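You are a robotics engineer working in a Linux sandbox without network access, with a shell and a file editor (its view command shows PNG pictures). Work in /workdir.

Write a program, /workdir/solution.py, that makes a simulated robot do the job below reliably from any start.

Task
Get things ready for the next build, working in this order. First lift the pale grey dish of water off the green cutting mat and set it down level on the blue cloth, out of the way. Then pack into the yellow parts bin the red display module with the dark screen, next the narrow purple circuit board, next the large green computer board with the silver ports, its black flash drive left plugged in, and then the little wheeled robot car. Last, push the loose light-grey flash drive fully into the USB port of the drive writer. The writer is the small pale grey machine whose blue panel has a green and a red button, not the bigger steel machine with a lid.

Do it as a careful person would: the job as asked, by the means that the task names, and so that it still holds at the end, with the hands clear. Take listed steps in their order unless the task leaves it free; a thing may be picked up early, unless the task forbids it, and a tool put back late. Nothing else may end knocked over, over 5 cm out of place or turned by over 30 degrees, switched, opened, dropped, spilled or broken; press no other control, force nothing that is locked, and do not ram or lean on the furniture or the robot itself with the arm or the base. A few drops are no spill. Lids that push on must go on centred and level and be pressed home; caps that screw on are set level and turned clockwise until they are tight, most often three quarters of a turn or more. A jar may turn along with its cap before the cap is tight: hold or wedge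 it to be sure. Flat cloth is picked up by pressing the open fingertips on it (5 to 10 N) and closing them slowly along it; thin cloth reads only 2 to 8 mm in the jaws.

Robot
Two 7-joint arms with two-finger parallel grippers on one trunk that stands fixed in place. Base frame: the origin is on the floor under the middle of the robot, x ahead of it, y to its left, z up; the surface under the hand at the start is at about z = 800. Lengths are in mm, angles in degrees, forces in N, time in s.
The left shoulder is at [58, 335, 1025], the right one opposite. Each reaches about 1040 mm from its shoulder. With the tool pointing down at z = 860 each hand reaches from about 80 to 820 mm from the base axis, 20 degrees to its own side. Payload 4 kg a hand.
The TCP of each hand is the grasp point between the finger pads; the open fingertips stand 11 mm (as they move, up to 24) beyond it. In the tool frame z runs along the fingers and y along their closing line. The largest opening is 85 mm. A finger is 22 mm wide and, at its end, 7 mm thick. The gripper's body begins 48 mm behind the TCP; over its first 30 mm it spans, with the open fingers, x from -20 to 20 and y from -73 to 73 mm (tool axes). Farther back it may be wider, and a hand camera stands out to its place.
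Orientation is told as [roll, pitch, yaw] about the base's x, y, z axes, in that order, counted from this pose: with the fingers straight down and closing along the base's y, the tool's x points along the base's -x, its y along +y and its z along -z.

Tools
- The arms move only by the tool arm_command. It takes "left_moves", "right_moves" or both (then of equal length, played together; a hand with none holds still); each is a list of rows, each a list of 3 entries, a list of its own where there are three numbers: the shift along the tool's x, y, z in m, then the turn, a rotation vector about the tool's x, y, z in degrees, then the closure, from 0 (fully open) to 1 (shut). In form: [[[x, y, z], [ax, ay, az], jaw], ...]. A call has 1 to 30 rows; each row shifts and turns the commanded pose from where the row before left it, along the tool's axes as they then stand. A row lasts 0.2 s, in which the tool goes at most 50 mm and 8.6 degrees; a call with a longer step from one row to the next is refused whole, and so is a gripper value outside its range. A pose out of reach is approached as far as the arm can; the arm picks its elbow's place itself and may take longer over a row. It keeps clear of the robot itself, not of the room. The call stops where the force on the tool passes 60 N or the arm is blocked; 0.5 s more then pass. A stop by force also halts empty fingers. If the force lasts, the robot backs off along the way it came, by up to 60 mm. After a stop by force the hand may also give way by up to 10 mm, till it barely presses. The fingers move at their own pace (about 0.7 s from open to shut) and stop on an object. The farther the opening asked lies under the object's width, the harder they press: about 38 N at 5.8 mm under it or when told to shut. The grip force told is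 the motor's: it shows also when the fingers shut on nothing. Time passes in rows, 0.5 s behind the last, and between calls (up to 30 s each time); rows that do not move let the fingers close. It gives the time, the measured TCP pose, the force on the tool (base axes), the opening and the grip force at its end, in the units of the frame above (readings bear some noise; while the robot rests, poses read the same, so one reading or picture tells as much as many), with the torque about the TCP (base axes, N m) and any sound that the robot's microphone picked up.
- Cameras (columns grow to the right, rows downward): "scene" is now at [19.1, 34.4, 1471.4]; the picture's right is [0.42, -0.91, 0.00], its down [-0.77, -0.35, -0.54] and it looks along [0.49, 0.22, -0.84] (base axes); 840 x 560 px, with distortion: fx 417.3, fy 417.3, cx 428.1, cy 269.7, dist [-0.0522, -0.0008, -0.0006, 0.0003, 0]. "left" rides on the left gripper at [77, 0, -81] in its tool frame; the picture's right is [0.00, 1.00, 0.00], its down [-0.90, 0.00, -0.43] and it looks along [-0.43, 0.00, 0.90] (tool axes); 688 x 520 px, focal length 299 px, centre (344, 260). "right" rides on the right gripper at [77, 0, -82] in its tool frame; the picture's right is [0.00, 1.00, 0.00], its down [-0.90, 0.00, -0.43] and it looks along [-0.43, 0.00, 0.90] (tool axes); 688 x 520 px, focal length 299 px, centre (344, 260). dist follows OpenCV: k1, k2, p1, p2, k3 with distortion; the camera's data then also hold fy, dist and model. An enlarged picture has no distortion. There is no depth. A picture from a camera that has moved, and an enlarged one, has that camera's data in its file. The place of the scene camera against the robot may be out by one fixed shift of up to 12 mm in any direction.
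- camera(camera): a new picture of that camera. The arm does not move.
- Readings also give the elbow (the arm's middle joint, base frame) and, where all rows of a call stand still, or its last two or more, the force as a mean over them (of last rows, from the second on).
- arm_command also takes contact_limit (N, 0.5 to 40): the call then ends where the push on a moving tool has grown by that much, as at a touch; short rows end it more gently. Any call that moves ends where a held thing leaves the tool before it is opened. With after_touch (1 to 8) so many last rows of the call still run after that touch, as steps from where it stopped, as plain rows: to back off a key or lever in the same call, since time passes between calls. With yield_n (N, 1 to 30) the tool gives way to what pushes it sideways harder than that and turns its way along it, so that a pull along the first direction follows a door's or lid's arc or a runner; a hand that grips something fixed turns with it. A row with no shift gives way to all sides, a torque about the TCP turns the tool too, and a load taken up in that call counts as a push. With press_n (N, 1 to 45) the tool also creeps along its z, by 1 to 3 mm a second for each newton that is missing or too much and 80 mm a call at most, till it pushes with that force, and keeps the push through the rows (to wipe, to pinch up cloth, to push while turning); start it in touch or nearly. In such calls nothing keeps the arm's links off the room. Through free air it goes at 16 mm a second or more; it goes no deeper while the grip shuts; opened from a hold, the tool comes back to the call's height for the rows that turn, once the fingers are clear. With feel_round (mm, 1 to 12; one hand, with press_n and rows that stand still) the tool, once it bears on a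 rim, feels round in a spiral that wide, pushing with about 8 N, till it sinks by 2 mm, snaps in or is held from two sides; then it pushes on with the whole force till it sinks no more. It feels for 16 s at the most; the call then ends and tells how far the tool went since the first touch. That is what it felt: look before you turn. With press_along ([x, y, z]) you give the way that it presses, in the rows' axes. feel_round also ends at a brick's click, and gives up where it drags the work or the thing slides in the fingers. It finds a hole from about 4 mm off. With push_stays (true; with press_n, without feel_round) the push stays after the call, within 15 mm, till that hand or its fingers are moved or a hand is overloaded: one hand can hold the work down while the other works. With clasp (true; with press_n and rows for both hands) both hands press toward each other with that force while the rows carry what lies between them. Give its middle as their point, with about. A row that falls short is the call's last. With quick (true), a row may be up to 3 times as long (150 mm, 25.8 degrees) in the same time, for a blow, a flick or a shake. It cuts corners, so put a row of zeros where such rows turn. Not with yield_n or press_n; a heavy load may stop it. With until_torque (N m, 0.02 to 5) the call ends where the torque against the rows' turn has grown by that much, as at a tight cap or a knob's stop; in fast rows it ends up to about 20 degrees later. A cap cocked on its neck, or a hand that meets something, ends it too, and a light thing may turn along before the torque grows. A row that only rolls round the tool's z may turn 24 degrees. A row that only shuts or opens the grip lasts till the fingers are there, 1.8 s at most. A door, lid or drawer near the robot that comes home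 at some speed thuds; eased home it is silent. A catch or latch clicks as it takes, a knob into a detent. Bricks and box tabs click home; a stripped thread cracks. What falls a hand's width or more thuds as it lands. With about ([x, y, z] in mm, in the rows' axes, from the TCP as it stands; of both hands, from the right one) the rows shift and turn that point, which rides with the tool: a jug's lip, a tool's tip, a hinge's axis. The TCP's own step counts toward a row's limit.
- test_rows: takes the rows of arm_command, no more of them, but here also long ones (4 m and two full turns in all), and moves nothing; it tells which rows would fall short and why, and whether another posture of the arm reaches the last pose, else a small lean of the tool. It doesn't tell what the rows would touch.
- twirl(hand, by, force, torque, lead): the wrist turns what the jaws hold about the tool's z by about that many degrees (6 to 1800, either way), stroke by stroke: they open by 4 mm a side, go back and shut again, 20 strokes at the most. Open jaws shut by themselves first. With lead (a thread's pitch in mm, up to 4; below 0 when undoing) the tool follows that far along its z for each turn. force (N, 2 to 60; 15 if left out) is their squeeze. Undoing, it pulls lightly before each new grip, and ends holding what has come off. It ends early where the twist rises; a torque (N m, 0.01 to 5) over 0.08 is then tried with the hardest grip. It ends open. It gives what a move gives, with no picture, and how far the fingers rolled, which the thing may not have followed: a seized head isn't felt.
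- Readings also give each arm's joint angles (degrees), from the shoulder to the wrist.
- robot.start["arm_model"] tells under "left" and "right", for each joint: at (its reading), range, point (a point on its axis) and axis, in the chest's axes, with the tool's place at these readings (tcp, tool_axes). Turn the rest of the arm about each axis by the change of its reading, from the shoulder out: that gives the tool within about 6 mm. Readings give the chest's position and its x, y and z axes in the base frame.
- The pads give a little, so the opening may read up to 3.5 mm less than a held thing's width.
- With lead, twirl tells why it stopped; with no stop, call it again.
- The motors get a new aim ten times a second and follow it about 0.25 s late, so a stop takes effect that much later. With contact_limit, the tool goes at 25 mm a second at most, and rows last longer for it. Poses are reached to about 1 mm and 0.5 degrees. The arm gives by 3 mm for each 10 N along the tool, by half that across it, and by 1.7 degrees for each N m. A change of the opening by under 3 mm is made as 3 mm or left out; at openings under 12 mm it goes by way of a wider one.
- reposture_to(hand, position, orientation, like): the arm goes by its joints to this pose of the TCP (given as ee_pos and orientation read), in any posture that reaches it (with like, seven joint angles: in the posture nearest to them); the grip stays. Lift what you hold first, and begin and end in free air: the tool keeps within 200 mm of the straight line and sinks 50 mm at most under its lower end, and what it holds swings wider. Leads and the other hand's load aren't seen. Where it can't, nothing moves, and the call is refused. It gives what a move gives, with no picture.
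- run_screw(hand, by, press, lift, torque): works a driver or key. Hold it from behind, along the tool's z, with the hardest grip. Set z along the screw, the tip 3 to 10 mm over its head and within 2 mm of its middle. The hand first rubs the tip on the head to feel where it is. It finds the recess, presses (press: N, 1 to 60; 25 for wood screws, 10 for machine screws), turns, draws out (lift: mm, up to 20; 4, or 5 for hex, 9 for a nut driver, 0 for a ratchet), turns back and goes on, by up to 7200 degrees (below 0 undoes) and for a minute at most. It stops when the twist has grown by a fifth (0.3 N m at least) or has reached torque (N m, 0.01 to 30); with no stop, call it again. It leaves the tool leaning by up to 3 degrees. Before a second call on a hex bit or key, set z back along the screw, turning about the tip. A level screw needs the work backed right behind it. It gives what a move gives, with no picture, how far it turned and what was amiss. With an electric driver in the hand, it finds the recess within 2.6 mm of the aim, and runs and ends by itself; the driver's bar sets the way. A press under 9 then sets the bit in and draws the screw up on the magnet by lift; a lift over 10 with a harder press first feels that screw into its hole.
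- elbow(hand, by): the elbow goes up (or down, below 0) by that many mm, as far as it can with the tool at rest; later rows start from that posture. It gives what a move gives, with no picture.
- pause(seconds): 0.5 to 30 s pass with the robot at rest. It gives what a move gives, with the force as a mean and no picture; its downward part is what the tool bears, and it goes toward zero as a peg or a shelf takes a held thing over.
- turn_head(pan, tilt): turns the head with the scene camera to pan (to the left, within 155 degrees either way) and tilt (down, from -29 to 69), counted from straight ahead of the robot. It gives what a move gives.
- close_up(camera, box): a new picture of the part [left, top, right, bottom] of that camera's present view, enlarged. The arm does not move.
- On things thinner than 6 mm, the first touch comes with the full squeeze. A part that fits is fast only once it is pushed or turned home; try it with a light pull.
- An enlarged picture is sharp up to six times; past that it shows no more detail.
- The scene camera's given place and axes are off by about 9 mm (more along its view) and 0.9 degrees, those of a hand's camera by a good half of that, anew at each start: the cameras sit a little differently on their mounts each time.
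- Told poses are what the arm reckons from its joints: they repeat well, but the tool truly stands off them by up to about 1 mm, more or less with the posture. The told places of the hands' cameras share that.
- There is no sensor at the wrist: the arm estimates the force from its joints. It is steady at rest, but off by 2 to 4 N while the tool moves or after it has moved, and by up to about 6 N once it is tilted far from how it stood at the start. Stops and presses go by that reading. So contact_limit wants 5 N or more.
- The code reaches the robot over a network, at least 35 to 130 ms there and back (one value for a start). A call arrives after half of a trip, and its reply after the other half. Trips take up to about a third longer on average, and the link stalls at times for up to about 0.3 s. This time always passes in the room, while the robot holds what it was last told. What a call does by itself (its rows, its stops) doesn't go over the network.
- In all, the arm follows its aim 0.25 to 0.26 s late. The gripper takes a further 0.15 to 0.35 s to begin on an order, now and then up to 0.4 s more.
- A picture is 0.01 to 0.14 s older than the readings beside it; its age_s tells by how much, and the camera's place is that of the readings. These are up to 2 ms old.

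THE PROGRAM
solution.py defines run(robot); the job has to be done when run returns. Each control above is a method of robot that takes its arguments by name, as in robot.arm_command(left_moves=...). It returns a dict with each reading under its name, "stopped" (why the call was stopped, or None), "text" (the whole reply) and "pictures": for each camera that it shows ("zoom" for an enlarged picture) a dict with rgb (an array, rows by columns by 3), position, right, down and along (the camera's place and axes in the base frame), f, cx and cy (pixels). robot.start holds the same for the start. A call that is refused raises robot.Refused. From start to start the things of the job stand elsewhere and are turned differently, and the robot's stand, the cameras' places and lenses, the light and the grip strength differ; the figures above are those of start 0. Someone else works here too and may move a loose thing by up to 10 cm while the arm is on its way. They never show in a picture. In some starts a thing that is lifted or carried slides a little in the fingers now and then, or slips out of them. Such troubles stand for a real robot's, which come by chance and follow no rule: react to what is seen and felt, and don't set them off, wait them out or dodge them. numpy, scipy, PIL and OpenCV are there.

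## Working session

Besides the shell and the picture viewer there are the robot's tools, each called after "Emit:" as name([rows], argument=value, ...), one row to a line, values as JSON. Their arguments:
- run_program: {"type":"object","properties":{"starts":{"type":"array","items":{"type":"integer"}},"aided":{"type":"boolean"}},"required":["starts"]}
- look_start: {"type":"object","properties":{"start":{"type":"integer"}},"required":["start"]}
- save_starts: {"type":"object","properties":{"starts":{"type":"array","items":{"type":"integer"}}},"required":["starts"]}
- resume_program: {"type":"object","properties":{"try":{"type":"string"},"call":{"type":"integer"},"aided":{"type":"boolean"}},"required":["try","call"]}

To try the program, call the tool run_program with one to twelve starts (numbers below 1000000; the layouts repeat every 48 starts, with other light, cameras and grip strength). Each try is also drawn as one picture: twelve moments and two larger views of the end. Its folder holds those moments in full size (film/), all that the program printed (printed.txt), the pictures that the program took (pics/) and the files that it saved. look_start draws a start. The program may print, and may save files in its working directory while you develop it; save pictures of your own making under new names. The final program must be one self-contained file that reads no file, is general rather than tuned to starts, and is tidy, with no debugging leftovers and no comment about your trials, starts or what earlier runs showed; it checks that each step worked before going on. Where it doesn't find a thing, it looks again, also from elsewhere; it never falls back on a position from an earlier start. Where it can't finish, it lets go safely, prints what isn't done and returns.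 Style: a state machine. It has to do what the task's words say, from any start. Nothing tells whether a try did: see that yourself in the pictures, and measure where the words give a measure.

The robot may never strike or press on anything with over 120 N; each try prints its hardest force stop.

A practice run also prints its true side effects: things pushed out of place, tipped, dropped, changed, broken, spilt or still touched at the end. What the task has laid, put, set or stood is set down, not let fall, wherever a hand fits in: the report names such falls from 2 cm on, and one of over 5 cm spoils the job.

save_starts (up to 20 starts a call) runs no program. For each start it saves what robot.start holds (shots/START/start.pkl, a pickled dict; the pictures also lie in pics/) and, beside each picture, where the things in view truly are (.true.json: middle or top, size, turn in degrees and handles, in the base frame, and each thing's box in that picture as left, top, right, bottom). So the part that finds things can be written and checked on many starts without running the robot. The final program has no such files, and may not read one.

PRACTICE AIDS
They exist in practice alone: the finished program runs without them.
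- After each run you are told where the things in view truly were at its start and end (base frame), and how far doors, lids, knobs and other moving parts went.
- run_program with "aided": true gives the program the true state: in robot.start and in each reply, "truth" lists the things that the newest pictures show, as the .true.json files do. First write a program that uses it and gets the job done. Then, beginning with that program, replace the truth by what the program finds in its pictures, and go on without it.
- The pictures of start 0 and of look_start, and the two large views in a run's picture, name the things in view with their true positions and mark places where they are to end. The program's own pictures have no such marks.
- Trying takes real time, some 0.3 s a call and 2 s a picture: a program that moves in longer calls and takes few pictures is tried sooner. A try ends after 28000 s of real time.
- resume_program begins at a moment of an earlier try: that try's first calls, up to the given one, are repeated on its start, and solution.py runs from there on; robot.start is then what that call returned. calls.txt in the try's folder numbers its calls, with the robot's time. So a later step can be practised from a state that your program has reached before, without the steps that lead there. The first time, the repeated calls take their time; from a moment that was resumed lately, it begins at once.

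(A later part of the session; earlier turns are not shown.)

```bash
cd /workdir; cat src/g_hand.py src/f_things.py; cat src/z_dev.py
```

```text
# ---------------------------------------------------------------- looking and handling

def patch(centre, half):
    """Corners of a square patch of the bench, with room for what stands on it."""
    return np.array([(centre[0] + x, centre[1] + y, BENCH + z) for x in (-half, half) for y in (-half, half) for z in (0, 60)])


class Hand:
    """An arm with its pilot, and what it holds."""

    HOVER, LOW = 70.0, 28.0
    CALIBRATION = [(0, 20, 0, 300, 0, 0), (0, 20, 0, 400, -40, 110), (-80, 20, 0, 260, -20, 0),
                   (-80, 35, -50, 330, 0, 0), (0, 40, 0, 300, 30, -60), (80, 30, 40, 280, 0, 30),
                   (80, 15, 0, 360, -60, 0), (0, 8, 0, 230, -20, 0)]

    def __init__(self, link, side, room):
        self.arm = Arm(link, side)
        self.pilot = Pilot(self.arm, room)
        self.room = room
        room.arms.append(self.arm)
        self.held = self.grip = self.refuge = None

    def tour(self, centre):
        """Pictures of one spot from many sides and distances."""
        arm, views = self.arm, []
        for yaw, lean, toward, span, dx, dy in self.CALIBRATION:
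            axes = tool_axes(180 + arm.sign * yaw, lean, arm.sign * toward)
            target = arm.facing(centre + [dx, arm.sign * dy, 0], axes, span)
            if self.pilot.comfort(target):
                self.pilot.go(target)
                views.append(arm.camera.picture())
        if len(views) < 5:
            raise Trouble(f"the {arm.side} hand cannot look round the mat")
        return views

    def blocks(self):
        return hand_blocks(self.arm.width, self.arm.pose)

    def look(self, points):
        view = self.arm.camera.close_up(points)
        view.screens = self.blocks()[:8]
        return view

    def look_past_load(self, points):
        view = self.look(points)
        view.screens += self.held.blocks(self.load_pose)
        return view

    def lookout(self, centre, span, lean, aside=0.0, roll=0.0):
        """A tool pose from which the camera faces a point, along the line from the shoulder or turned aside from it."""
        toward = aside + np.degrees(np.arctan2(*(centre - self.arm.chain.shoulder)[1::-1]))
        return self.arm.facing(centre, tool_axes(180 + toward + roll, lean, toward), span)

    def look_from_above(self, points, span):
        """Go where the camera has these points in view, as steeply as reach allows; None where it cannot."""
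        centre = (points.min(axis=0) + points.max(axis=0)) / 2
        for extra, lean in itertools.product((0, 80), (25, 15, 35, 45, 55, 0)):
            target = self.lookout(centre, span + extra, lean)
            if self.pilot.comfort(target, width=85) > 0.2:
                self.arm.set_width(85)
                self.pilot.go(target)
                return self.look(points)
        return None

    def look_at_load(self, holder, beside=np.zeros((0, 3))):
        """Go where the camera sees the other hand's load from the side, and the points beside it; None where it cannot."""
        place, writer = holder.load_pose, self.room.things.writer
        screens = holder.blocks() + [Block(writer.pose, (-65, 65), (4, 74), (0, 77))]
        points = np.vstack([apply(place, holder.held.points), beside])
        centre, options = (points.min(axis=0) + points.max(axis=0)) / 2, []
        for stand in itertools.product((220, 290, 360), range(10, 86, 15), range(-100, 101, 20), (0, 90, 180, 270)):
            target = self.lookout(centre, *stand)
            eye = apply(target, self.arm.camera.mount[:3, 3])
            sight = unit(eye - centre)
            sideways, broadside = abs(sight @ holder.arm.pose[:3, 1]), abs(sight @ place[:3, 2])
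            if sideways > 0.5 and broadside > 0.3 and sight[2] > 0.33 and self.arm.chain.slack(target) > 20:
                seen = 1 - np.any([block.crossed(eye, points) for block in screens], axis=0).mean()
                effort = stand[0] / 900 + angle(pose(axes=tool_axes(180)), target) / 500
                options.append((2 * seen + sideways + min(broadside, 0.5) - effort, target))
        targets = (target for _, target in sorted(options, key=lambda option: -option[0]) if self.pilot.comfort(target, 20) > 0.4)
        if not any(self.pilot.travel(target) for target in itertools.islice(targets, 5)):
            return None
        view = self.look(centre + 1.2 * (points - centre) + 14 * unit(points - centre))
        view.screens += screens
        return view

    # ------------------------------------------------------------ holding

    @property
    def load_pose(self):
        return self.arm.pose @ inverse(self.grip.pose)

    @property
    def loaded(self):
        return self.held is not None and self.arm.width > max(0.5 * self.grip.width, self.grip.width - 8)

    @property
    def pinch(self):
        return self.arm.pose @ pose((0, 0, fingertip(self.arm.width) - 5))

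    def take_hold(self, thing, hold, place=None):
        """Note what the fingers hold; with its measured place, the grip is corrected to suit."""
        self.held, self.grip = thing, hold if place is None else hold._replace(pose=inverse(place) @ self.arm.pose)
        thing.lifted = True
        self.pilot.carry(apply(inverse(self.grip.pose), thing.points[::3]), self.room.hazards(thing),
                         spillable=thing is self.room.things.dish)

    def close_on(self, hold):
        """Shut the fingers; tells whether they found the grip's width between them, and opens them again if not."""
        found = max(-5, -hold.width / 2) < self.arm.set_width(0) - hold.width < 3
        if not found:
            self.arm.set_width(hold.opening)
        return found

    def let_go(self):
        self.held.pose = self.load_pose
        self.arm.set_width(self.grip.release)
        self.held = self.grip = None
        self.pilot.carry()

    def feel_hold(self):
        if not self.loaded:
            raise Trouble(f"the {self.held.name} has left the fingers")

    def check_hold(self):
        """Measure with the hand's own camera how the thing sits in the fingers; it may have swung between the pads."""
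        self.feel_hold()
        thing, expected, pinch = self.held, self.load_pose, self.pinch
        view = self.look(thing.surroundings(expected, 12))
        best = None
        for swing in (0, 12, -12, 25, -25, 40, -40):
            frame = nudged(pinch, (0, 0, 0, 0, swing, 0)) @ inverse(pinch) @ expected
            found = thing.shape.find(view, frame, 12, turns=6, play=(20, 3, 8, 3, 12, 3), pivot=pinch)
            if best is None or found.rating > 1.2 * best.rating:
                best = found
            if best.rating > 1:
                break
        if best.rating < 0.6:
            raise Trouble(f"the {thing.name} is not made out in the fingers")
        self.take_hold(thing, self.grip, best.pose)

    def check_hold_in(self, view):
        """Measure in a view from the side how the thing sits in the fingers; tells whether it was made out."""
        thing, expected, play = self.held, self.load_pose, (20, 0.1, 20, 0.3, 60, 0.3)
        fits = [thing.shape.polish([view], expected, play, self.pinch)]
        if fits[0].rating < 0.8:
            side = np.sign(apply(inverse(self.arm.pose), view.pose[:3, 3])[1])
            frame = square_to(expected[:3, 3], side * self.arm.pose[:3, 1])
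            fits.append(thing.shape.find(view, frame, 22, 60, inverse(frame) @ expected, play, self.pinch))
        between_pads = apply(self.pinch, [(x, 0, z) for x in range(-9, 10, 3) for z in range(-30, 4, 3)])
        fits = [fit for fit in fits if fit.rating > 0.6 and gap(thing.blocks(fit.pose), between_pads) < 0]
        if fits:
            self.take_hold(thing, self.grip, most_likely(fits).pose)
        return bool(fits)

    # ------------------------------------------------------------ short moves

    def creep(self, target, slow=12.0):
        """Move to the target, slowly over the last stretch, or until a touch; tells how many mm are left."""
        arm = self.arm
        length = distance(arm.pose, target)
        near = shifted(target, (arm.pose[:3, 3] - target[:3, 3]) * min(1.0, slow / max(length, 1e-6)))
        arm.follow((blend(arm.pose, near, 5, 1) if length > slow else []) + blend(near, target, 1.5, 1), contact_limit=6)
        return distance(arm.pose, target)

    def retreat(self, offset, step=15):
        """Move straight by an offset, slowly at first."""
        start = self.arm.pose
        near = shifted(start, offset * min(1.0, 12 / np.linalg.norm(offset)))
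        self.arm.follow(blend(start, near, 4, 1) + blend(near, shifted(start, offset), step, 1))

    def withdraw(self):
        """Rise out of the bin or the clutter, then wait out of the head camera's way."""
        if self.held and not self.loaded:
            self.let_go()
        body, blocks = apply(self.arm.pose, self.pilot.body()), self.room.obstacles(closely=self.pilot.spillable)
        height = next((h for h in range(0, 200, 20) if gap(blocks, body + h * UP) > 5), 0)
        if height:
            self.retreat(height * UP)
        if self.held:
            self.pilot.go(self.refuge, 12, 2)
        else:
            self.pilot.park()


# ---------------------------------------------------------------- the things and the room

FLOOR, RIM = 4.0, 125.0
PORT_ON_WRITER = pose((-35.6, -30.4, 43))
DRIVE_AXIS = pose((0, 0, 3.5))
DRIVE_RESTS = [pose((0, 0, height), turn((roll, 0, 0))) @ inverse(DRIVE_AXIS)
               for roll, height in ((0, 3.5), (90, 8.5), (180, 3.5), (270, 8.5))]

# A grip is firm when it bears the push of plugging in.
Grip = collections.namedtuple("Grip", "pose width opening release firm", defaults=[False])
# One way up that a thing may lie: its look, its bulk, its grips, and the x at which a fingertip may press on it.
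Side = collections.namedtuple("Side", "shape solids grips press_at", defaults=[(), (), 0])
Spot = collections.namedtuple("Spot", "pose room height")


def grip(x, y, lowest, width, opening, yaw, tilt=0, rest=np.eye(4)):
    """A hold from above on a thing that lies as `rest` says; tilt raises the camera's side of the hand."""
    axes = turn((0, 0, yaw)) @ turn((0, tilt, 0)) @ FINGERS_DOWN
    tip = np.array([x, y, lowest + 11 * abs(np.sin(np.radians(tilt)))])
    return Grip(inverse(rest) @ pose(tip - fingertip(width) * axes[:, 2], axes), width, opening, opening)


def drive_grip(x, lean, roll):
    """A hold of the drive in mid air; lean is the angle between the fingers and the way the plug points."""
    width = 7 if roll % 180 else 17
    axes = turn((roll, 0, 0)) @ turn((0, lean - 90, 0)) @ FINGERS_DOWN
    tool = DRIVE_AXIS @ pose((x, 0, 0) - (fingertip(width) - 6) * axes[:, 2], axes)
    return Grip(tool, width, width + 16, width + 8, firm=x < 0)


PLUG_END_GRIPS = [drive_grip(13, 90, roll) for roll in (0, 180)]
TAIL_GRIPS = [drive_grip(x, lean, roll) for x, lean in ((-15, 65), (-15, 55), (-15, 72), (-15, 45), (-18, 51), (-15, 30))
              for roll in (0, 180, 90, 270)]


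class Thing:
    """Something to be found: the ways up that it may lie, where it goes and its last known pose."""

    def __init__(self, name, *sides, goal=None, berths=(), rests=(np.eye(4),)):
        self.name, self.sides, self.goal, self.berths, self.rests = name, sides, goal, berths, rests
        self.pose, self.lifted = None, False
        self.lies_as(sides[0].shape)

    def lies_as(self, shape):
        self.shape, self.solids, self.grips, self.press_at = next(side for side in self.sides if side.shape is shape)
        self.points = outline(self.blocks(np.eye(4)), 8) if self.solids else shape.points

    @property
    def looks(self):
        """The shapes and ways of lying to look for; only a thing that was lifted can have turned over."""
        return list(itertools.product([side.shape for side in self.sides[:1 + self.lifted]], self.rests[:2]))

    @property
    def rest(self):
        """The way of lying that is nearest to the pose."""
        return max(self.rests, key=lambda rest: (self.pose @ inverse(rest))[2, 2])

    @property
    def stance(self):
        """The frame that the thing lies on, without a tilt that is too slight to be told from none."""
        frame = self.pose @ inverse(self.rest)
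        return levelled(frame) if slant(frame) < 4 else frame

    @property
    def settled(self):
        return self.stance @ self.rest

    @property
    def tops(self):
        """Points on the upper side, for judging how near a finger may come."""
        return apply(self.pose, np.vstack([self.shape.points, self.shape.spots]))

    def accept(self, fit, least=1.0):
        """Take a fit's pose for the thing's if it is rated well enough; tells whether it is."""
        if fit.rating > least:
            self.pose = fit.pose
            self.lies_as(fit.shape)
        return fit.rating > least

    def blocks(self, place):
        return [Block(place, *bounds) for bounds in self.solids]

    def surroundings(self, place, margin=20):
        return apply(place, self.points * (1 + margin / self.shape.radius))


def bin_walls(place):
    """The bin's walls as blocks; the rear one is as thick as its ledge."""
    front = place @ pose((0, -110.5, FLOOR), turn((2.2, 0, 0)))
    walls = [Block(place, (-75, 75), (104, 118), (0, RIM)), Block(front, (-75, 75), (-6, 0), (0, 62))]
    for s in (-1, 1):
        side = place @ pose((s * 68, 0, FLOOR), turn((0, s * 2.2, 0)))
        walls += [Block(side, (0, s * 7), (-118, 118), (0, RIM - FLOOR)),
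                  Block(front, (s * 63, s * 75), (-6, 0), (0, RIM - FLOOR))]
    return walls


def top_grips(xs, y, lowest, width, opening, tilts=(14, 22)):
    return [grip(x, y, lowest, width, opening, yaw, tilt) for x in xs for yaw in (0, 180) for tilt in tilts]


def make_things():
    """A berth is (place along the bin, roll of the hand away from the nearer end wall)."""
    cloth = Thing("blue cloth", Side(CLOTH))
    box = Thing("parts bin", Side(BIN, [((-76, 76), (-118, 118), (0, RIM + 1))]))
    writer = Thing("drive writer", Side(WRITER, [((-65, 65), (-74, 74), (0, 35)), ((-65, 65), (3, 74), (0, 78)),
                                                 ((-46, -25), (-37, -24), (0, 43))]))
    dish = Thing("dish of water",
                 Side(DISH, [((-43, 43), (-62.5, 62.5), (0, 32))],
                      [grip(s * 41.5, 0, 9, 2.5, 24, yaw) for s in (-1, 1) for yaw in (90, -90)], None),
                 goal=cloth)
    display = Thing("display module",
                    Side(DISPLAY, [((-43, 43), (-25, 25), (0, 12.5))], top_grips((0, 12, 24, 26, 28, 30, 32, 34), 1, 2, 50, 56)),
                    Side(DISPLAY_BACK, [((-43, 43), (-25, 25), (0, 7)), ((39, 42), (-18, 18), (0, 13))],
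                         top_grips((-12, 0, 12), 0, 0.5, 50, 58)),
                    goal=box, berths=[(57, 18)])
    purple = Thing("purple circuit board",
                   Side(PURPLE_BOARD, [((-33, 27), (-14.2, 14.2), (0, 14.6)), ((27, 33), (-11, 11), (0, 11))],
                        top_grips((-10, 0, 10), 0, 2.5, 28.4, 37), 15),
                   Side(PURPLE_BACK, [((-33, 33), (-14.2, 14.2), (0, 14))], top_grips((-10, 0, 10), 0, 0.5, 28.4, 37)),
                   goal=box, berths=[(-81, -24)])
    green = Thing("green computer board",
                  Side(GREEN_BOARD, [((-46.2, 40.6), (-28.4, 28.4), (0, 2)), ((-44, 22), (-30, 27.7), (0, 11)),
                                     ((22, 44), (-24.5, 26.6), (0, 18)), ((44, 78), (-8, 10), (9, 18))],
                       top_grips((34,), 1, 4, 51, 62), 33),
                  Side(GREEN_BACK, [((-46.2, 44), (-28.4, 30), (0, 19)), ((44, 78), (-10, 8), (2, 13))],
                       top_grips((12, 26), 0, 4, 56.8, 66), 15),
                  goal=box, berths=[(-16, 0)])
    car = Thing("robot car",
                Side(CAR, [((-66, 66), (-50, 50), (8, 14)), ((10, 57), (-62.5, 62.5), (0, 14)),
                           ((-46.5, -8.5), (-62.5, 62.5), (0, 38)), ((-2, 52), (-28, 40), (14, 30))],
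                     top_grips((12, 22), 6, 14.5, 68, 78, tilts=(6, 12)), 12),
                goal=box, berths=[(16, 0), (16, 4), (16, -4)])
    drive = Thing("flash drive",
                  Side(DRIVE, [((-23, 11), (-8.5, 8.5), (0, 7)), ((11, 23), (-6, 6), (1.2, 5.8))],
                       [grip(x, 0, 0.5, width, width + 16, yaw, tilt, rest) for rest, width in zip(DRIVE_RESTS, (17, 7, 17, 7))
                        for x in (13, -11) for yaw, tilt in ((0, 0), (0, -10), (0, -20), (0, -30), (180, 0), (180, 30))]),
                  goal=writer, rests=DRIVE_RESTS)
    return types.SimpleNamespace(mat=Thing("cutting mat", Side(MAT)), cloth=cloth, bin=box, writer=writer, dish=dish,
                                 display=display, purple=purple, green=green, car=car, drive=drive)


class Room:
    """What the arms keep clear of. The bench's fixed furniture is placed by the cutting mat."""

    def __init__(self, things):
        self.things = things
        self.arms = []

    def furniture(self):
        mat = self.things.mat.pose
        if mat is None:
            return [Block(np.eye(4), (100, 1200), (-1200, 1200), (0, BENCH + 150))]
        return [Block(mat, (111, 111), (56, 56), (418, 600), rounding=48),
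                Block(mat, (165, 600), (-1000, 1000), (490, 600)),
                Block(mat, (300, 600), (86, 1000), (0, 500)),
                Block(mat, (175, 600), (-1000, -230), (0, 190)),
                Block(mat, (170, 600), (190, 1000), (0, 190)),
                Block(mat, (-130, 600), (330, 1000), (0, 130)),
                Block(mat, (-40, 600), (-1000, -320), (0, 56))]

    def clutter(self, closely):
        """What lies about: one slab over the whole bench or, taken closely, over the cluttered parts of it."""
        slab = Block(np.eye(4), (100, 1200), (-1200, 1200), (0, BENCH + (3 if closely else 45)))
        if not closely:
            return [slab]
        mat, car = self.things.mat.pose, self.things.car
        return [slab, Block(mat, (-150, 600), (265, 1000), (0, 28)), Block(mat, (-125, 600), (-150, 55), (0, 28)),
                Block(mat, (-170, 600), (-1000, -150), (0, 45)), *car.blocks(car.pose)]

    def hazards(self, thing):
        """Where a thing should not come to fall: off the bench's front edge, into the water, or the drive into the bin."""
        things = self.things
        zones = [Block(things.mat.pose, (-900, -350), (-1000, 1000), (-900, 900))]
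        for other, margin in ((things.dish, 30), (things.bin, 40)):
            if other not in (thing, thing.goal):
                zones += [Block(other.pose, xs, ys, (-900, 900), margin) for xs, ys, _ in other.solids]
        return zones

    def obstacles(self, arm=None, closely=False):
        """Furniture, clutter, bin and writer; for an arm, also the other arm."""
        blocks = self.furniture() + self.clutter(closely)
        for thing in (self.things.bin, self.things.writer):
            if thing.pose is not None:
                blocks += thing.blocks(thing.pose)
        return blocks + [block for other in self.arms if arm and other is not arm for block in other.bulk()]


# ======== dev logging ========
import pickle as _pk, time as _t, os as _os, json as _js
_LOG=open('log.txt','w'); _N=[0,0]; _T0=_t.time()
def log(*a,**k): print(*a,file=_LOG,flush=True,**k)
_MV=open('moves.pkl','wb')
def _f(v): return ' '.join('%.1f'%x for x in np.ravel(v))
def _d6(T): return _f(np.r_[T[:3,3],turn_between(np.eye(4),T)])
_call=Link.call
def _logged(self,name,**a):
    _N[0]+=1
    before=dict(self.readings)
    try: r=_call(self,name,**a)
    except Trouble as e: log(_N[0],name,'REFUSED',e); raise
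    if name in('arm_command','reposture_to','pause','elbow'):
        h='left' if 'left_moves' in a or a.get('hand')=='left' else 'right'; rows=a.get(h+'_moves',[])
        _pk.dump((_N[0],name,h,rows,*[{k:d[h+'_'+k] for k in ('ee_pos','orientation','joint angles')} for d in (before,r)],r['stopped']),_MV); _MV.flush()
        opts={k:v for k,v in a.items() if not k.endswith('moves') and name=='arm_command'}
        log(_N[0],'t%.0f'%r['time_s'],name[:3],h[0],len(rows),opts or '','P',_f(r[h+'_ee_pos']),'O',_f(r[h+'_orientation']),'F',_f(r[h+'_contact_force']),'w',r[h+'_gripper_width'],'Q',' '.join('%.0f'%x for x in r[h+'_joint angles']) if len(rows)>4 or not rows else '','STOP '+str(r['stopped'])[10:75] if r['stopped'] else '')
        extra=[l for l in r['text'].split('\n') if l and not l.startswith(('left_','right_','time_s','chest','head pan')) and 'joints allow' not in l]
        extra=[l for l in extra if not l.startswith(('stopped in','stops so far'))]
        if extra: log('     >',' | '.join(extra)[:200])
    if r.get('truth'): _TR.update({t['name']+('' if t['name']!='flash drive' else str(len([1 for u in r['truth'][:i] if u['name']=='flash drive']))):t for i,t in enumerate(r['truth'])})
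    return r
_TR={}
Link.call=_logged
_find=Shape.find
def _lfind(self,view,frame,half,turns=180,rest=np.eye(4),play=STANDING,pivot=None):
    t=_t.time(); fit=_find(self,view,frame,half,turns,rest,play,pivot); pl,r=fit.pose,fit.rating; _N[1]+=1; k=dict(rest=rest,play=play,pivot=pivot)
    name=[n for n,v in globals().items() if v is self][0]
    log('   find#%d'%_N[1],name,'call',_N[0],'r %.2f'%r,_d6(pl),'| rel',_d6(inverse(frame@rest)@pl),'%.1fs'%(_t.time()-t))
    d={k_:v for k_,v in view.__dict__.items() if k_ not in('tones','screens','rgb')}; d['jpg']=cv2.imencode('.jpg',view.rgb,[1,95])[1]; d['scr']=[b.__dict__ for b in view.screens]
    _pk.dump((name,d,frame,half,turns,k,pl,r),open('f%03d.pkl'%_N[1],'wb'))
    return fit
Shape.find=_lfind
for _n in [n for n,v in vars(Job).items() if callable(v) and n in ('prepare','drag','survey','calibrate','take_stock','dispatch','advance','plan','grasp','deliver','seek','verify','recover','fetch','hand_over','aim','insert','confirm','finish','give_up','rescue','relay','watch','approach','align')]:
    def _wrap(f):
        @functools.wraps(f)
        def g(self,*a,**k):
            log('==',f.__name__,self.errands[0].name if self.errands else '','call',_N[0],'real %.0f'%(_t.time()-_T0))
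            try: return f(self,*a,**k)
            except Trouble as e: log('!! TROUBLE',e); raise
            except Exception: import traceback; log('!! ERROR',traceback.format_exc()); raise
        return g
    setattr(Job,_n,_wrap(getattr(Job,_n)))
```

```bash
cd /workdir; cat src/b_arm.py src/c_space.py
```

```text
# ---------------------------------------------------------------- the arm's kinematics

LINK_RADIUS = 52


class Chain:
    """Joint model of one arm, used to foresee reach, joint limits and where the links go."""

    def __init__(self, model, chest):
        self.at = np.array(model["at"])
        self.limits = np.array(model["range"])
        self.points = apply(chest, model["point"])
        self.axes = unit(np.array(model["axis"]) @ chest[:3, :3].T)
        axes = Rotation.from_matrix(np.array(model["tool_axes"]).T).as_matrix()
        self.tool = chest @ pose(model["tcp"], axes)
        self.shoulder = self.points[1]
        self.hand_length = np.linalg.norm(self.points[5] - self.tool[:3, 3])
        self.span = np.linalg.norm(np.diff(self.points[1:6:2], axis=0), axis=1).sum()
        self.folded = np.linalg.norm(self.forward(np.eye(7)[3] * self.limits[3, 1])[1][5] - self.shoulder)
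        self.postures = {}

    def forward(self, joints):
        """Tool pose, and a point on and the direction of each joint axis."""
        moved, points, axes = np.eye(4), [], []
        for point, axis, spin in zip(self.points, self.axes, turn(self.axes * (joints - self.at)[:, None])):
            points.append(apply(moved, point))
            axes.append(moved[:3, :3] @ axis)
            moved = moved @ pose(point - spin @ point, spin)
        return moved @ self.tool, np.array(points), np.array(axes)

    def track(self, joints, target, rounds=2, raise_elbow=0.0, drift=np.zeros(7)):
        """Smallest joint change that brings the tool to a nearby target; the last two arguments swing the elbow."""
        for _ in range(rounds):
            tool, points, axes = self.forward(joints)
            jacobian = np.vstack([np.cross(axes, tool[:3, 3] - points).T / 300, axes.T])
            error = np.r_[(target[:3, 3] - tool[:3, 3]) / 300,
                          tool[:3, :3] @ np.radians(turn_between(tool, target))]
            solver = jacobian.T @ np.linalg.inv(jacobian @ jacobian.T + 2e-4 * np.eye(6))
            wish = drift + np.r_[np.cross(axes[:3], points[3] - points[:3])[:, 2], np.zeros(4)] * raise_elbow / 400
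            change = solver @ error + wish - solver @ jacobian @ wish
            joints = joints + np.degrees(change / max(1.0, np.abs(change).max() / 0.5))
        return joints

    def slack(self, target):
        """How many mm the arm is short of being stretched out or folded up, with the tool at this pose."""
        reach = np.linalg.norm(target[:3, 3] - self.hand_length * target[:3, 2] - self.shoulder)
        return min(self.span - reach, reach - self.folded - 10)

    def leeway(self, joints):
        """Degrees to the nearest joint limit; the elbow's stretch is judged by slack instead."""
        room = np.minimum(joints - self.limits[:, 0], self.limits[:, 1] - joints)
        room[[0, 2, 4, 6]] -= 12
        room[3] = self.limits[3, 1] - joints[3]
        return room.min()

    def posture(self, target):
        """Joint angles for a tool pose with the elbow up, or None where there are none."""
        key = target.round(3).tobytes()
        if key not in self.postures:
            self.postures[key] = self.solve(target) if self.slack(target) >= 4 else None
        return self.postures[key]

    def solve(self, target):
        joints = self.track(np.array([0.0, 35, 0, 70, 0, 70, 0]), target, 12)
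        joints = self.track(self.track(joints, target, 12, raise_elbow=0.8), target)
        options = []
        for flip_shoulder, flip_wrist in itertools.product((0, 1), repeat=2):
            option = joints + 180 * np.array([flip_shoulder, 0, flip_shoulder, 0, flip_wrist, 0, flip_wrist])
            option[[1, 5]] *= [1 - 2 * flip_shoulder, 1 - 2 * flip_wrist]
            options.append((option + 180) % 360 - 180)
        joints = max(options, key=lambda q: 3 * min(self.leeway(q), 15) - 0.1 * np.abs(q[[0, 2, 4]]).sum())
        for _ in range(10):
            if abs(joints[6]) > 158:
                joints = self.track(self.track(joints, target, 1, drift=-0.3 * np.sign(joints) * np.eye(7)[6]), target)
        tool = self.forward(joints)[0]
        reached = distance(tool, target) < 3 and angle(tool, target) < 1
        return joints if reached and self.leeway(joints) > 0 else None


# ---------------------------------------------------------------- the robot

class Link:
    """The robot, and the newest readings it gave."""

    def __init__(self, robot):
        self.robot = robot
        self.start = robot.start
        self.readings = dict(robot.start)
        self.sounds = []

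    def call(self, name, **arguments):
        try:
            reply = getattr(self.robot, name)(**arguments)
        except self.robot.Refused as refusal:
            raise Trouble(f"{name} was refused: {refusal}") from refusal
        self.readings.update(reply)
        self.sounds += [line for line in reply["text"].splitlines() if line.startswith("heard")]
        return reply


class Camera:
    """A camera; one that rides on an arm is placed by the tool's reading, so that the two always agree."""

    def __init__(self, link, name, arm=None):
        self.link, self.name, self.arm = link, name, arm
        self.correction = np.eye(4)
        self.whole = View(link.start["pictures"][name])
        self.mount = inverse(arm.pose) @ self.whole.told if arm else None

    def placed(self, view):
        if self.arm:
            view.told = self.arm.pose @ self.mount
        view.pose = view.told @ self.correction
        return view

    def picture(self):
        self.whole = View(self.link.call("camera", camera=self.name)["pictures"][self.name])
        return self.placed(copy.copy(self.whole))

    def close_up(self, points):
        """An enlarged picture of the part of the view that holds these points."""
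        size = np.array(self.whole.rgb.shape[1::-1])
        pixels = self.placed(self.whole).project(points)
        low, high = np.clip(pixels.min(axis=0), 0, size), np.clip(pixels.max(axis=0), 0, size)
        half = size / 2 * np.clip(((high - low) / size).max(), 1 / 6, 0.95)
        middle = np.clip((low + high) / 2, half, size - half)
        box = [int(round(v)) for v in (*(middle - half), *(middle + half))]
        return self.placed(View(self.link.call("close_up", camera=self.name, box=box)["pictures"]["zoom"]))


class Arm:
    def __init__(self, link, side):
        self.link, self.side = link, side
        self.sign = 1 if side == "left" else -1
        chest = pose(link.readings["chest position"], np.array(link.readings["chest axes"]).T)
        self.chain = Chain(link.readings["arm_model"][side], chest)
        self.camera = Camera(link, side, self)
        self.closure = 0.0

    def read(self, name):
        return np.array(self.link.readings[f"{self.side}_{name}"], float)

    @property
    def pose(self):
        axes = Rotation.from_euler("xyz", self.read("orientation"), degrees=True).as_matrix()
        return pose(self.read("ee_pos"), axes @ FINGERS_DOWN)

    @property
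    def joints(self):
        return self.read("joint angles")

    @property
    def width(self):
        return float(self.read("gripper_width"))

    def send(self, rows, **options):
        """Play rows of (shift in mm, turn in degrees); tells why they were stopped, if they were."""
        rows = [[[float(v) / 1000 for v in shift], [float(v) for v in spin], self.closure] for shift, spin in rows]
        for first in range(0, len(rows), 30):
            reply = self.link.call("arm_command", **{f"{self.side}_moves": rows[first:first + 30]}, **options)
            if reply["stopped"]:
                return reply["stopped"]
        return None

    def follow(self, poses, rest=2, **options):
        rows = [(apply(inverse(a), b[:3, 3]), turn_between(a, b)) for a, b in zip([self.pose, *poses], poses)]
        return self.send(rows + [(np.zeros(3), np.zeros(3))] * rest, **options)

    def line(self, target, step=40, step_deg=8, **options):
        return self.follow(blend(self.pose, target, step, step_deg), **options)

    def set_width(self, width):
        self.closure = float(np.clip(1 - width / 85, 0, 1))
        self.follow([], rest=4)
        return self.width

    def reposture(self, target):
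        """Go to a pose by the joints, in the plainest posture; tells whether the robot found a way."""
        orientation = Rotation.from_matrix(target[:3, :3] @ FINGERS_DOWN).as_euler("xyz", degrees=True)
        for _ in range(5):
            with contextlib.suppress(Trouble):
                return not self.link.call("reposture_to", hand=self.side, position=target[:3, 3].tolist(),
                                          orientation=orientation.tolist(), like=self.chain.posture(target).tolist())["stopped"]
        return False

    def bulk(self):
        """Blocks round the hand and the links, for the other arm to keep clear of."""
        points = self.chain.forward(self.joints)[1][[1, 3, 5]]
        blocks = [Block(self.pose, (-20, 20), (-73, 73), (-100, 24)), Block(self.pose, (-53, 96), (-48, 48), (-320, -83))]
        for start, end in zip(points, points[1:]):
            blocks.append(Block(square_to(start, end - start), (0, 0), (0, 0), (-40, np.linalg.norm(end - start) + 40), LINK_RADIUS))
        return blocks

    def facing(self, point, axes, span):
        """The tool pose with these axes whose camera looks straight at a point from a distance."""
        return pose(point - axes @ apply(self.camera.mount, (0, 0, span)), axes)

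# ---------------------------------------------------------------- free space

class Block:
    """A box given by its bounds in a frame; `rounding` widens it like a cylinder about its z."""

    def __init__(self, frame, xs, ys, zs, rounding=0.0):
        bounds = np.sort([xs, ys, zs], axis=1)
        self.pose = frame @ pose(bounds.mean(axis=1))
        self.half = np.diff(bounds, axis=1)[:, 0] / 2
        self.rounding = rounding

    def gaps(self, points):
        """Signed distances of points from the block."""
        out = np.abs(apply(inverse(self.pose), points)) - self.half
        level = np.linalg.norm(np.maximum(out[..., :2], 0), axis=-1) + np.minimum(out[..., :2].max(axis=-1), 0)
        level, tall = level - self.rounding, out[..., 2]
        return np.hypot(np.maximum(level, 0), np.maximum(tall, 0)) + np.minimum(np.maximum(level, tall), 0)

    def crossed(self, origin, points):
        """Which of the straight lines from the origin to the points pass through the block."""
        start = apply(inverse(self.pose), origin)
        way = apply(inverse(self.pose), points) - start
        half = self.half + [self.rounding + 1, self.rounding + 1, 1]
        bounds = np.sort([(side * half - start) / np.where(way == 0, 1e-9, way) for side in (-1, 1)], axis=0)
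        return np.maximum(bounds[0].max(axis=1), 0) < np.minimum(bounds[1].min(axis=1), 1)

    def outline(self, spacing):
        """Points along the block's edges."""
        if self.rounding:
            around = np.linspace(0, 2 * np.pi, 16, endpoint=False)
            heights = np.linspace(-self.half[2], self.half[2], int(self.half[2] / spacing) + 2)
            return apply(self.pose, [(self.rounding * np.cos(a), self.rounding * np.sin(a), z)
                                     for a in around for z in heights])
        points = []
        for axis in range(3):
            ticks = [(-h, h) for h in self.half]
            ticks[axis] = np.linspace(-self.half[axis], self.half[axis], int(2 * self.half[axis] / spacing) + 2)
            points.extend(itertools.product(*ticks))
        return apply(self.pose, np.unique(points, axis=0))


def fingertip(width):
    """How far the fingertips stand beyond the TCP at an opening."""
    return float(np.interp(width, [0, 17, 34, 59, 72, 85], [24, 23.8, 22.7, 18.8, 15.5, 11]))


def hand_blocks(width, frame=np.eye(4)):
    """The gripper with its cameras, at an opening; the two pads come first."""
    tip, inner = fingertip(width), width / 2
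    blocks = [Block(frame, (-11, 11), (s * inner, s * (inner + 7)), (tip - 38, tip)) for s in (1, -1)]
    for s in (1, -1):
        low, high = np.array([s * (inner + 24), tip - 55]), np.array([s * (56 + 0.05 * width), -64 - 0.32 * width])
        link = frame @ pose((0, *low), turn((np.degrees(np.arctan2(low[0] - high[0], high[1] - low[1])), 0, 0)))
        blocks += [Block(frame, (-9, 9), (s * (inner + 7), s * (inner + 13)), (tip - 46, tip - 6)),
                   Block(frame, (-19, 19), (s * inner, s * (inner + 22)), (tip - 75, tip - 44)),
                   Block(link, (-14, 14), (-6, 6), (-6, np.linalg.norm(high - low) + 6))]
    camera = frame @ pose((77, 0, -84), turn((0, -25.5, 0)))
    return blocks + [Block(frame, (-20, 20), (-42, 42), (-105, -50)),
                     Block(frame, (-53, -30), (-15, 15), (-122, -83)),
                     Block(camera, (-13, 13), (-14, 14), (-29, -4)),
                     Block(frame, (37, 70), (-6, 6), (-128, -103)),
                     Block(frame, (30, 78), (-48, 48), (-168, -136)),
                     Block(frame, (0, 0), (0, 0), (-250, -100), rounding=38)]


def outline(blocks, spacing):
    return np.vstack([block.outline(spacing) for block in blocks])


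def gap(blocks, points):
    return min((block.gaps(points).min() for block in blocks), default=np.inf)


class Pilot:
    """Takes one arm from pose to pose by routes that were checked against the room."""

    TRUNK = [Block(np.eye(4), (-300, 90), (-210, 210), (0, 1150)), Block(np.eye(4), (-300, 90), (-150, 150), (0, 1650))]
    DETOURS = [(0, 0), (0, 50), (60, 30), (60, 100), (0, 130), (130, 0), (130, 60), (130, 160), (220, 0), (220, 100), (220, 180)]

    def __init__(self, arm, room):
        self.arm, self.room = arm, room
        self.dead_ends = []
        self.carry()

    def carry(self, points=np.zeros((0, 3)), hazards=(), spillable=False):
        """Note the load: points on it in the tool's frame, and the zones that it had better not pass over."""
        self.load, self.hazards, self.spillable = points, hazards, spillable

    def body(self, width=None):
        """Points on the hand with its load, or on the bare hand at another opening."""
        if width:
            return outline(hand_blocks(width), 25)
        return np.vstack([self.body(self.arm.width + 1), self.load])

    def clearance(self, joints, body, blocks, narrow=6):
        """The least gap to these blocks; near the trunk, where the arm keeps its links clear by itself, it is only narrow."""
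        tool, points, _ = self.arm.chain.forward(joints)
        links = np.vstack([np.linspace(points[3], points[5], 8), np.linspace(points[5], points[6], 4)[1:-1]])
        return min(gap(blocks + self.TRUNK, apply(tool, body)), gap(blocks, links) - LINK_RADIUS,
                   max(gap(self.TRUNK, links) - LINK_RADIUS, narrow))

    def rehearse(self, joints, poses):
        """The joints at each of these poses in turn, as far as the arm can follow them."""
        chain = self.arm.chain
        least = min(-3.0, chain.leeway(joints) - 1)
        for target in poses:
            joints = chain.track(joints, target, 3)
            tool = chain.forward(joints)[0]
            if distance(tool, target) > 4 or angle(tool, target) > 2 or chain.leeway(joints) < least:
                return
            yield joints

    def stage(self, axes):
        """A pose with these axes in the open, in front of the arm's shoulder."""
        wrist = np.array([330.0, self.arm.sign * 300, 1100 - 260 * min(axes[2, 2], 0)])
        return pose(wrist + self.arm.chain.hand_length * axes[:, 2], axes)

    def detours(self, start, goal):
        """Pairs of poses over the start and the goal, ever higher and nearer to the shoulder; with water, the low ones first."""
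        yield start, goal
        top = max(start[2, 3], goal[2, 3])
        for back, rise in sorted(self.DETOURS, key=lambda detour: detour[1] * self.spillable):
            yield [shifted(p, (top + rise - p[2, 3]) * UP + back * np.clip(p[0, 3] / 300 - 1, 0, 1)
                           * unit((self.arm.chain.shoulder - p[:3, 3]) * [1, 1, 0])) for p in (start, goal)]

    def routes(self, start, goal, postures):
        """Lists of waypoints, the plainest first; the middle part is straight in space or in the joints, and
        water goes round the clutter rather than over it."""
        if self.spillable and distance(start, goal) > 60:
            for share in (0.6, 1.0):
                yield [start, shifted(start, share * (goal[:3, 3] - start[:3, 3]) * [1, 0, 0]), goal]
        for over in self.detours(start, goal):
            yield [start, *over, goal]
            if angle(start, goal) > 30:
                ends = [[q, *self.rehearse(q, blend(p, o, 40, 8))][-1] for q, p, o in zip(postures, (start, goal), over)]
                swing = [self.arm.chain.forward(q)[0] for q in np.linspace(*ends, 8)[1:-1]]
                yield [start, over[0], *swing, over[1], goal]
        for rise in (40, 120):
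            yield [start, shifted(start, rise * UP), self.stage(start[:3, :3]), self.stage(goal[:3, :3]),
                   shifted(goal, rise * UP), goal]

    def risk(self, poses):
        """How bad a slip on this way would be, in coarse steps: by the load's height and its way over hazards."""
        if not len(self.load):
            return 0
        path = np.array([apply(p, self.load.mean(axis=0)) for p in poses])
        return round((path[:, 2].max() - path[-1, 2] - 3 * min(gap(self.hazards, path), 0)) / 50)

    def route(self, goal, step, step_deg):
        """Row poses of the plainest roomy way to the goal, or else of the least narrow one; None where there is none."""
        joints, final = self.arm.joints, self.arm.chain.posture(goal)
        if final is None:
            return None
        body, blocks = self.body(), self.room.obstacles(self.arm, self.spillable)
        narrow = 16 if len(self.load) else 6
        roomy = min(18, *(self.clearance(q, body, blocks, narrow) - 2 for q in (joints, final)))
        ways = ([p for a, b in zip(waypoints, waypoints[1:]) if a is not b for p in blend(a, b, step, step_deg)]
                for waypoints in self.routes(self.arm.pose, goal, (joints, final)))
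        best, merit = None, -np.inf
        for poses in sorted(ways, key=self.risk) if len(self.load) else ways:
            cost = 2 * self.risk(poses)
            if merit >= roomy - cost:
                break
            rooms = list(itertools.takewhile(lambda room: room > max(min(4, roomy - 3), merit + cost),
                                             (self.clearance(q, body, blocks, narrow) for q in self.rehearse(joints, poses))))
            if len(rooms) == len(poses):
                best, merit = poses, min(*rooms, roomy) - cost
        return best

    def travel(self, goal, step=40, step_deg=8):
        """Follow a clear route to the goal; tells whether there was one."""
        way = self.route(goal, step, step_deg)
        stopped = way and self.arm.follow(way)
        if stopped:
            raise Trouble(f"the {self.arm.side} arm was stopped on its way: {stopped}")
        return way is not None

    def unwind(self):
        """Go into the open and there, by the joints, into the arm's plainest posture."""
        arm = self.arm
        if not any(self.travel(self.stage(turn((0, 0, yaw)) @ arm.pose[:3, :3])) for yaw in (0, 45, -45, 90, -90)):
            raise Trouble(f"the {arm.side} arm finds no way into the open")
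        if not arm.reposture(self.stage(tool_axes(180))):
            raise Trouble(f"the {arm.side} arm cannot change its posture")

    def go(self, goal, step=40, step_deg=8):
        arm, unwound = self.arm, self.spillable
        for _ in range(4):
            if self.travel(goal, step, step_deg):
                if distance(arm.pose, goal) < 4 and angle(arm.pose, goal) < 2:
                    return
            elif not unwound:
                self.unwind()
                unwound = True
            else:
                break
        self.dead_ends.append(goal)
        raise Trouble(f"the {arm.side} arm finds no clear way")

    def comfort(self, target, margin=12, width=None, alone=False):
        """How far from its limits the arm stands at a pose, from 0 (it cannot) to 1; alone, the other arm is ignored."""
        chain = self.arm.chain
        joints = chain.posture(target)
        if (joints is None or any(distance(target, end) < 15 and angle(target, end) < 8 for end in self.dead_ends)
                or self.clearance(joints, self.body(width), self.room.obstacles(None if alone else self.arm)) < margin):
            return 0.0
        return min(chain.slack(target) / 50, chain.leeway(joints) / 15, 1.0)

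    @property
    def wound_up(self):
        plain = self.arm.chain.posture(self.arm.pose)
        return plain is not None and np.abs(self.arm.joints - plain).max() > 70

    def park(self):
        """Wait beside the head camera's view, in a plain posture."""
        arm = self.arm
        place = pose((270, arm.sign * 540, 1090), tool_axes(180))
        if distance(arm.pose, place) > 5 or angle(arm.pose, place) > 3:
            self.go(place)
        if self.wound_up:
            arm.reposture(place)
```

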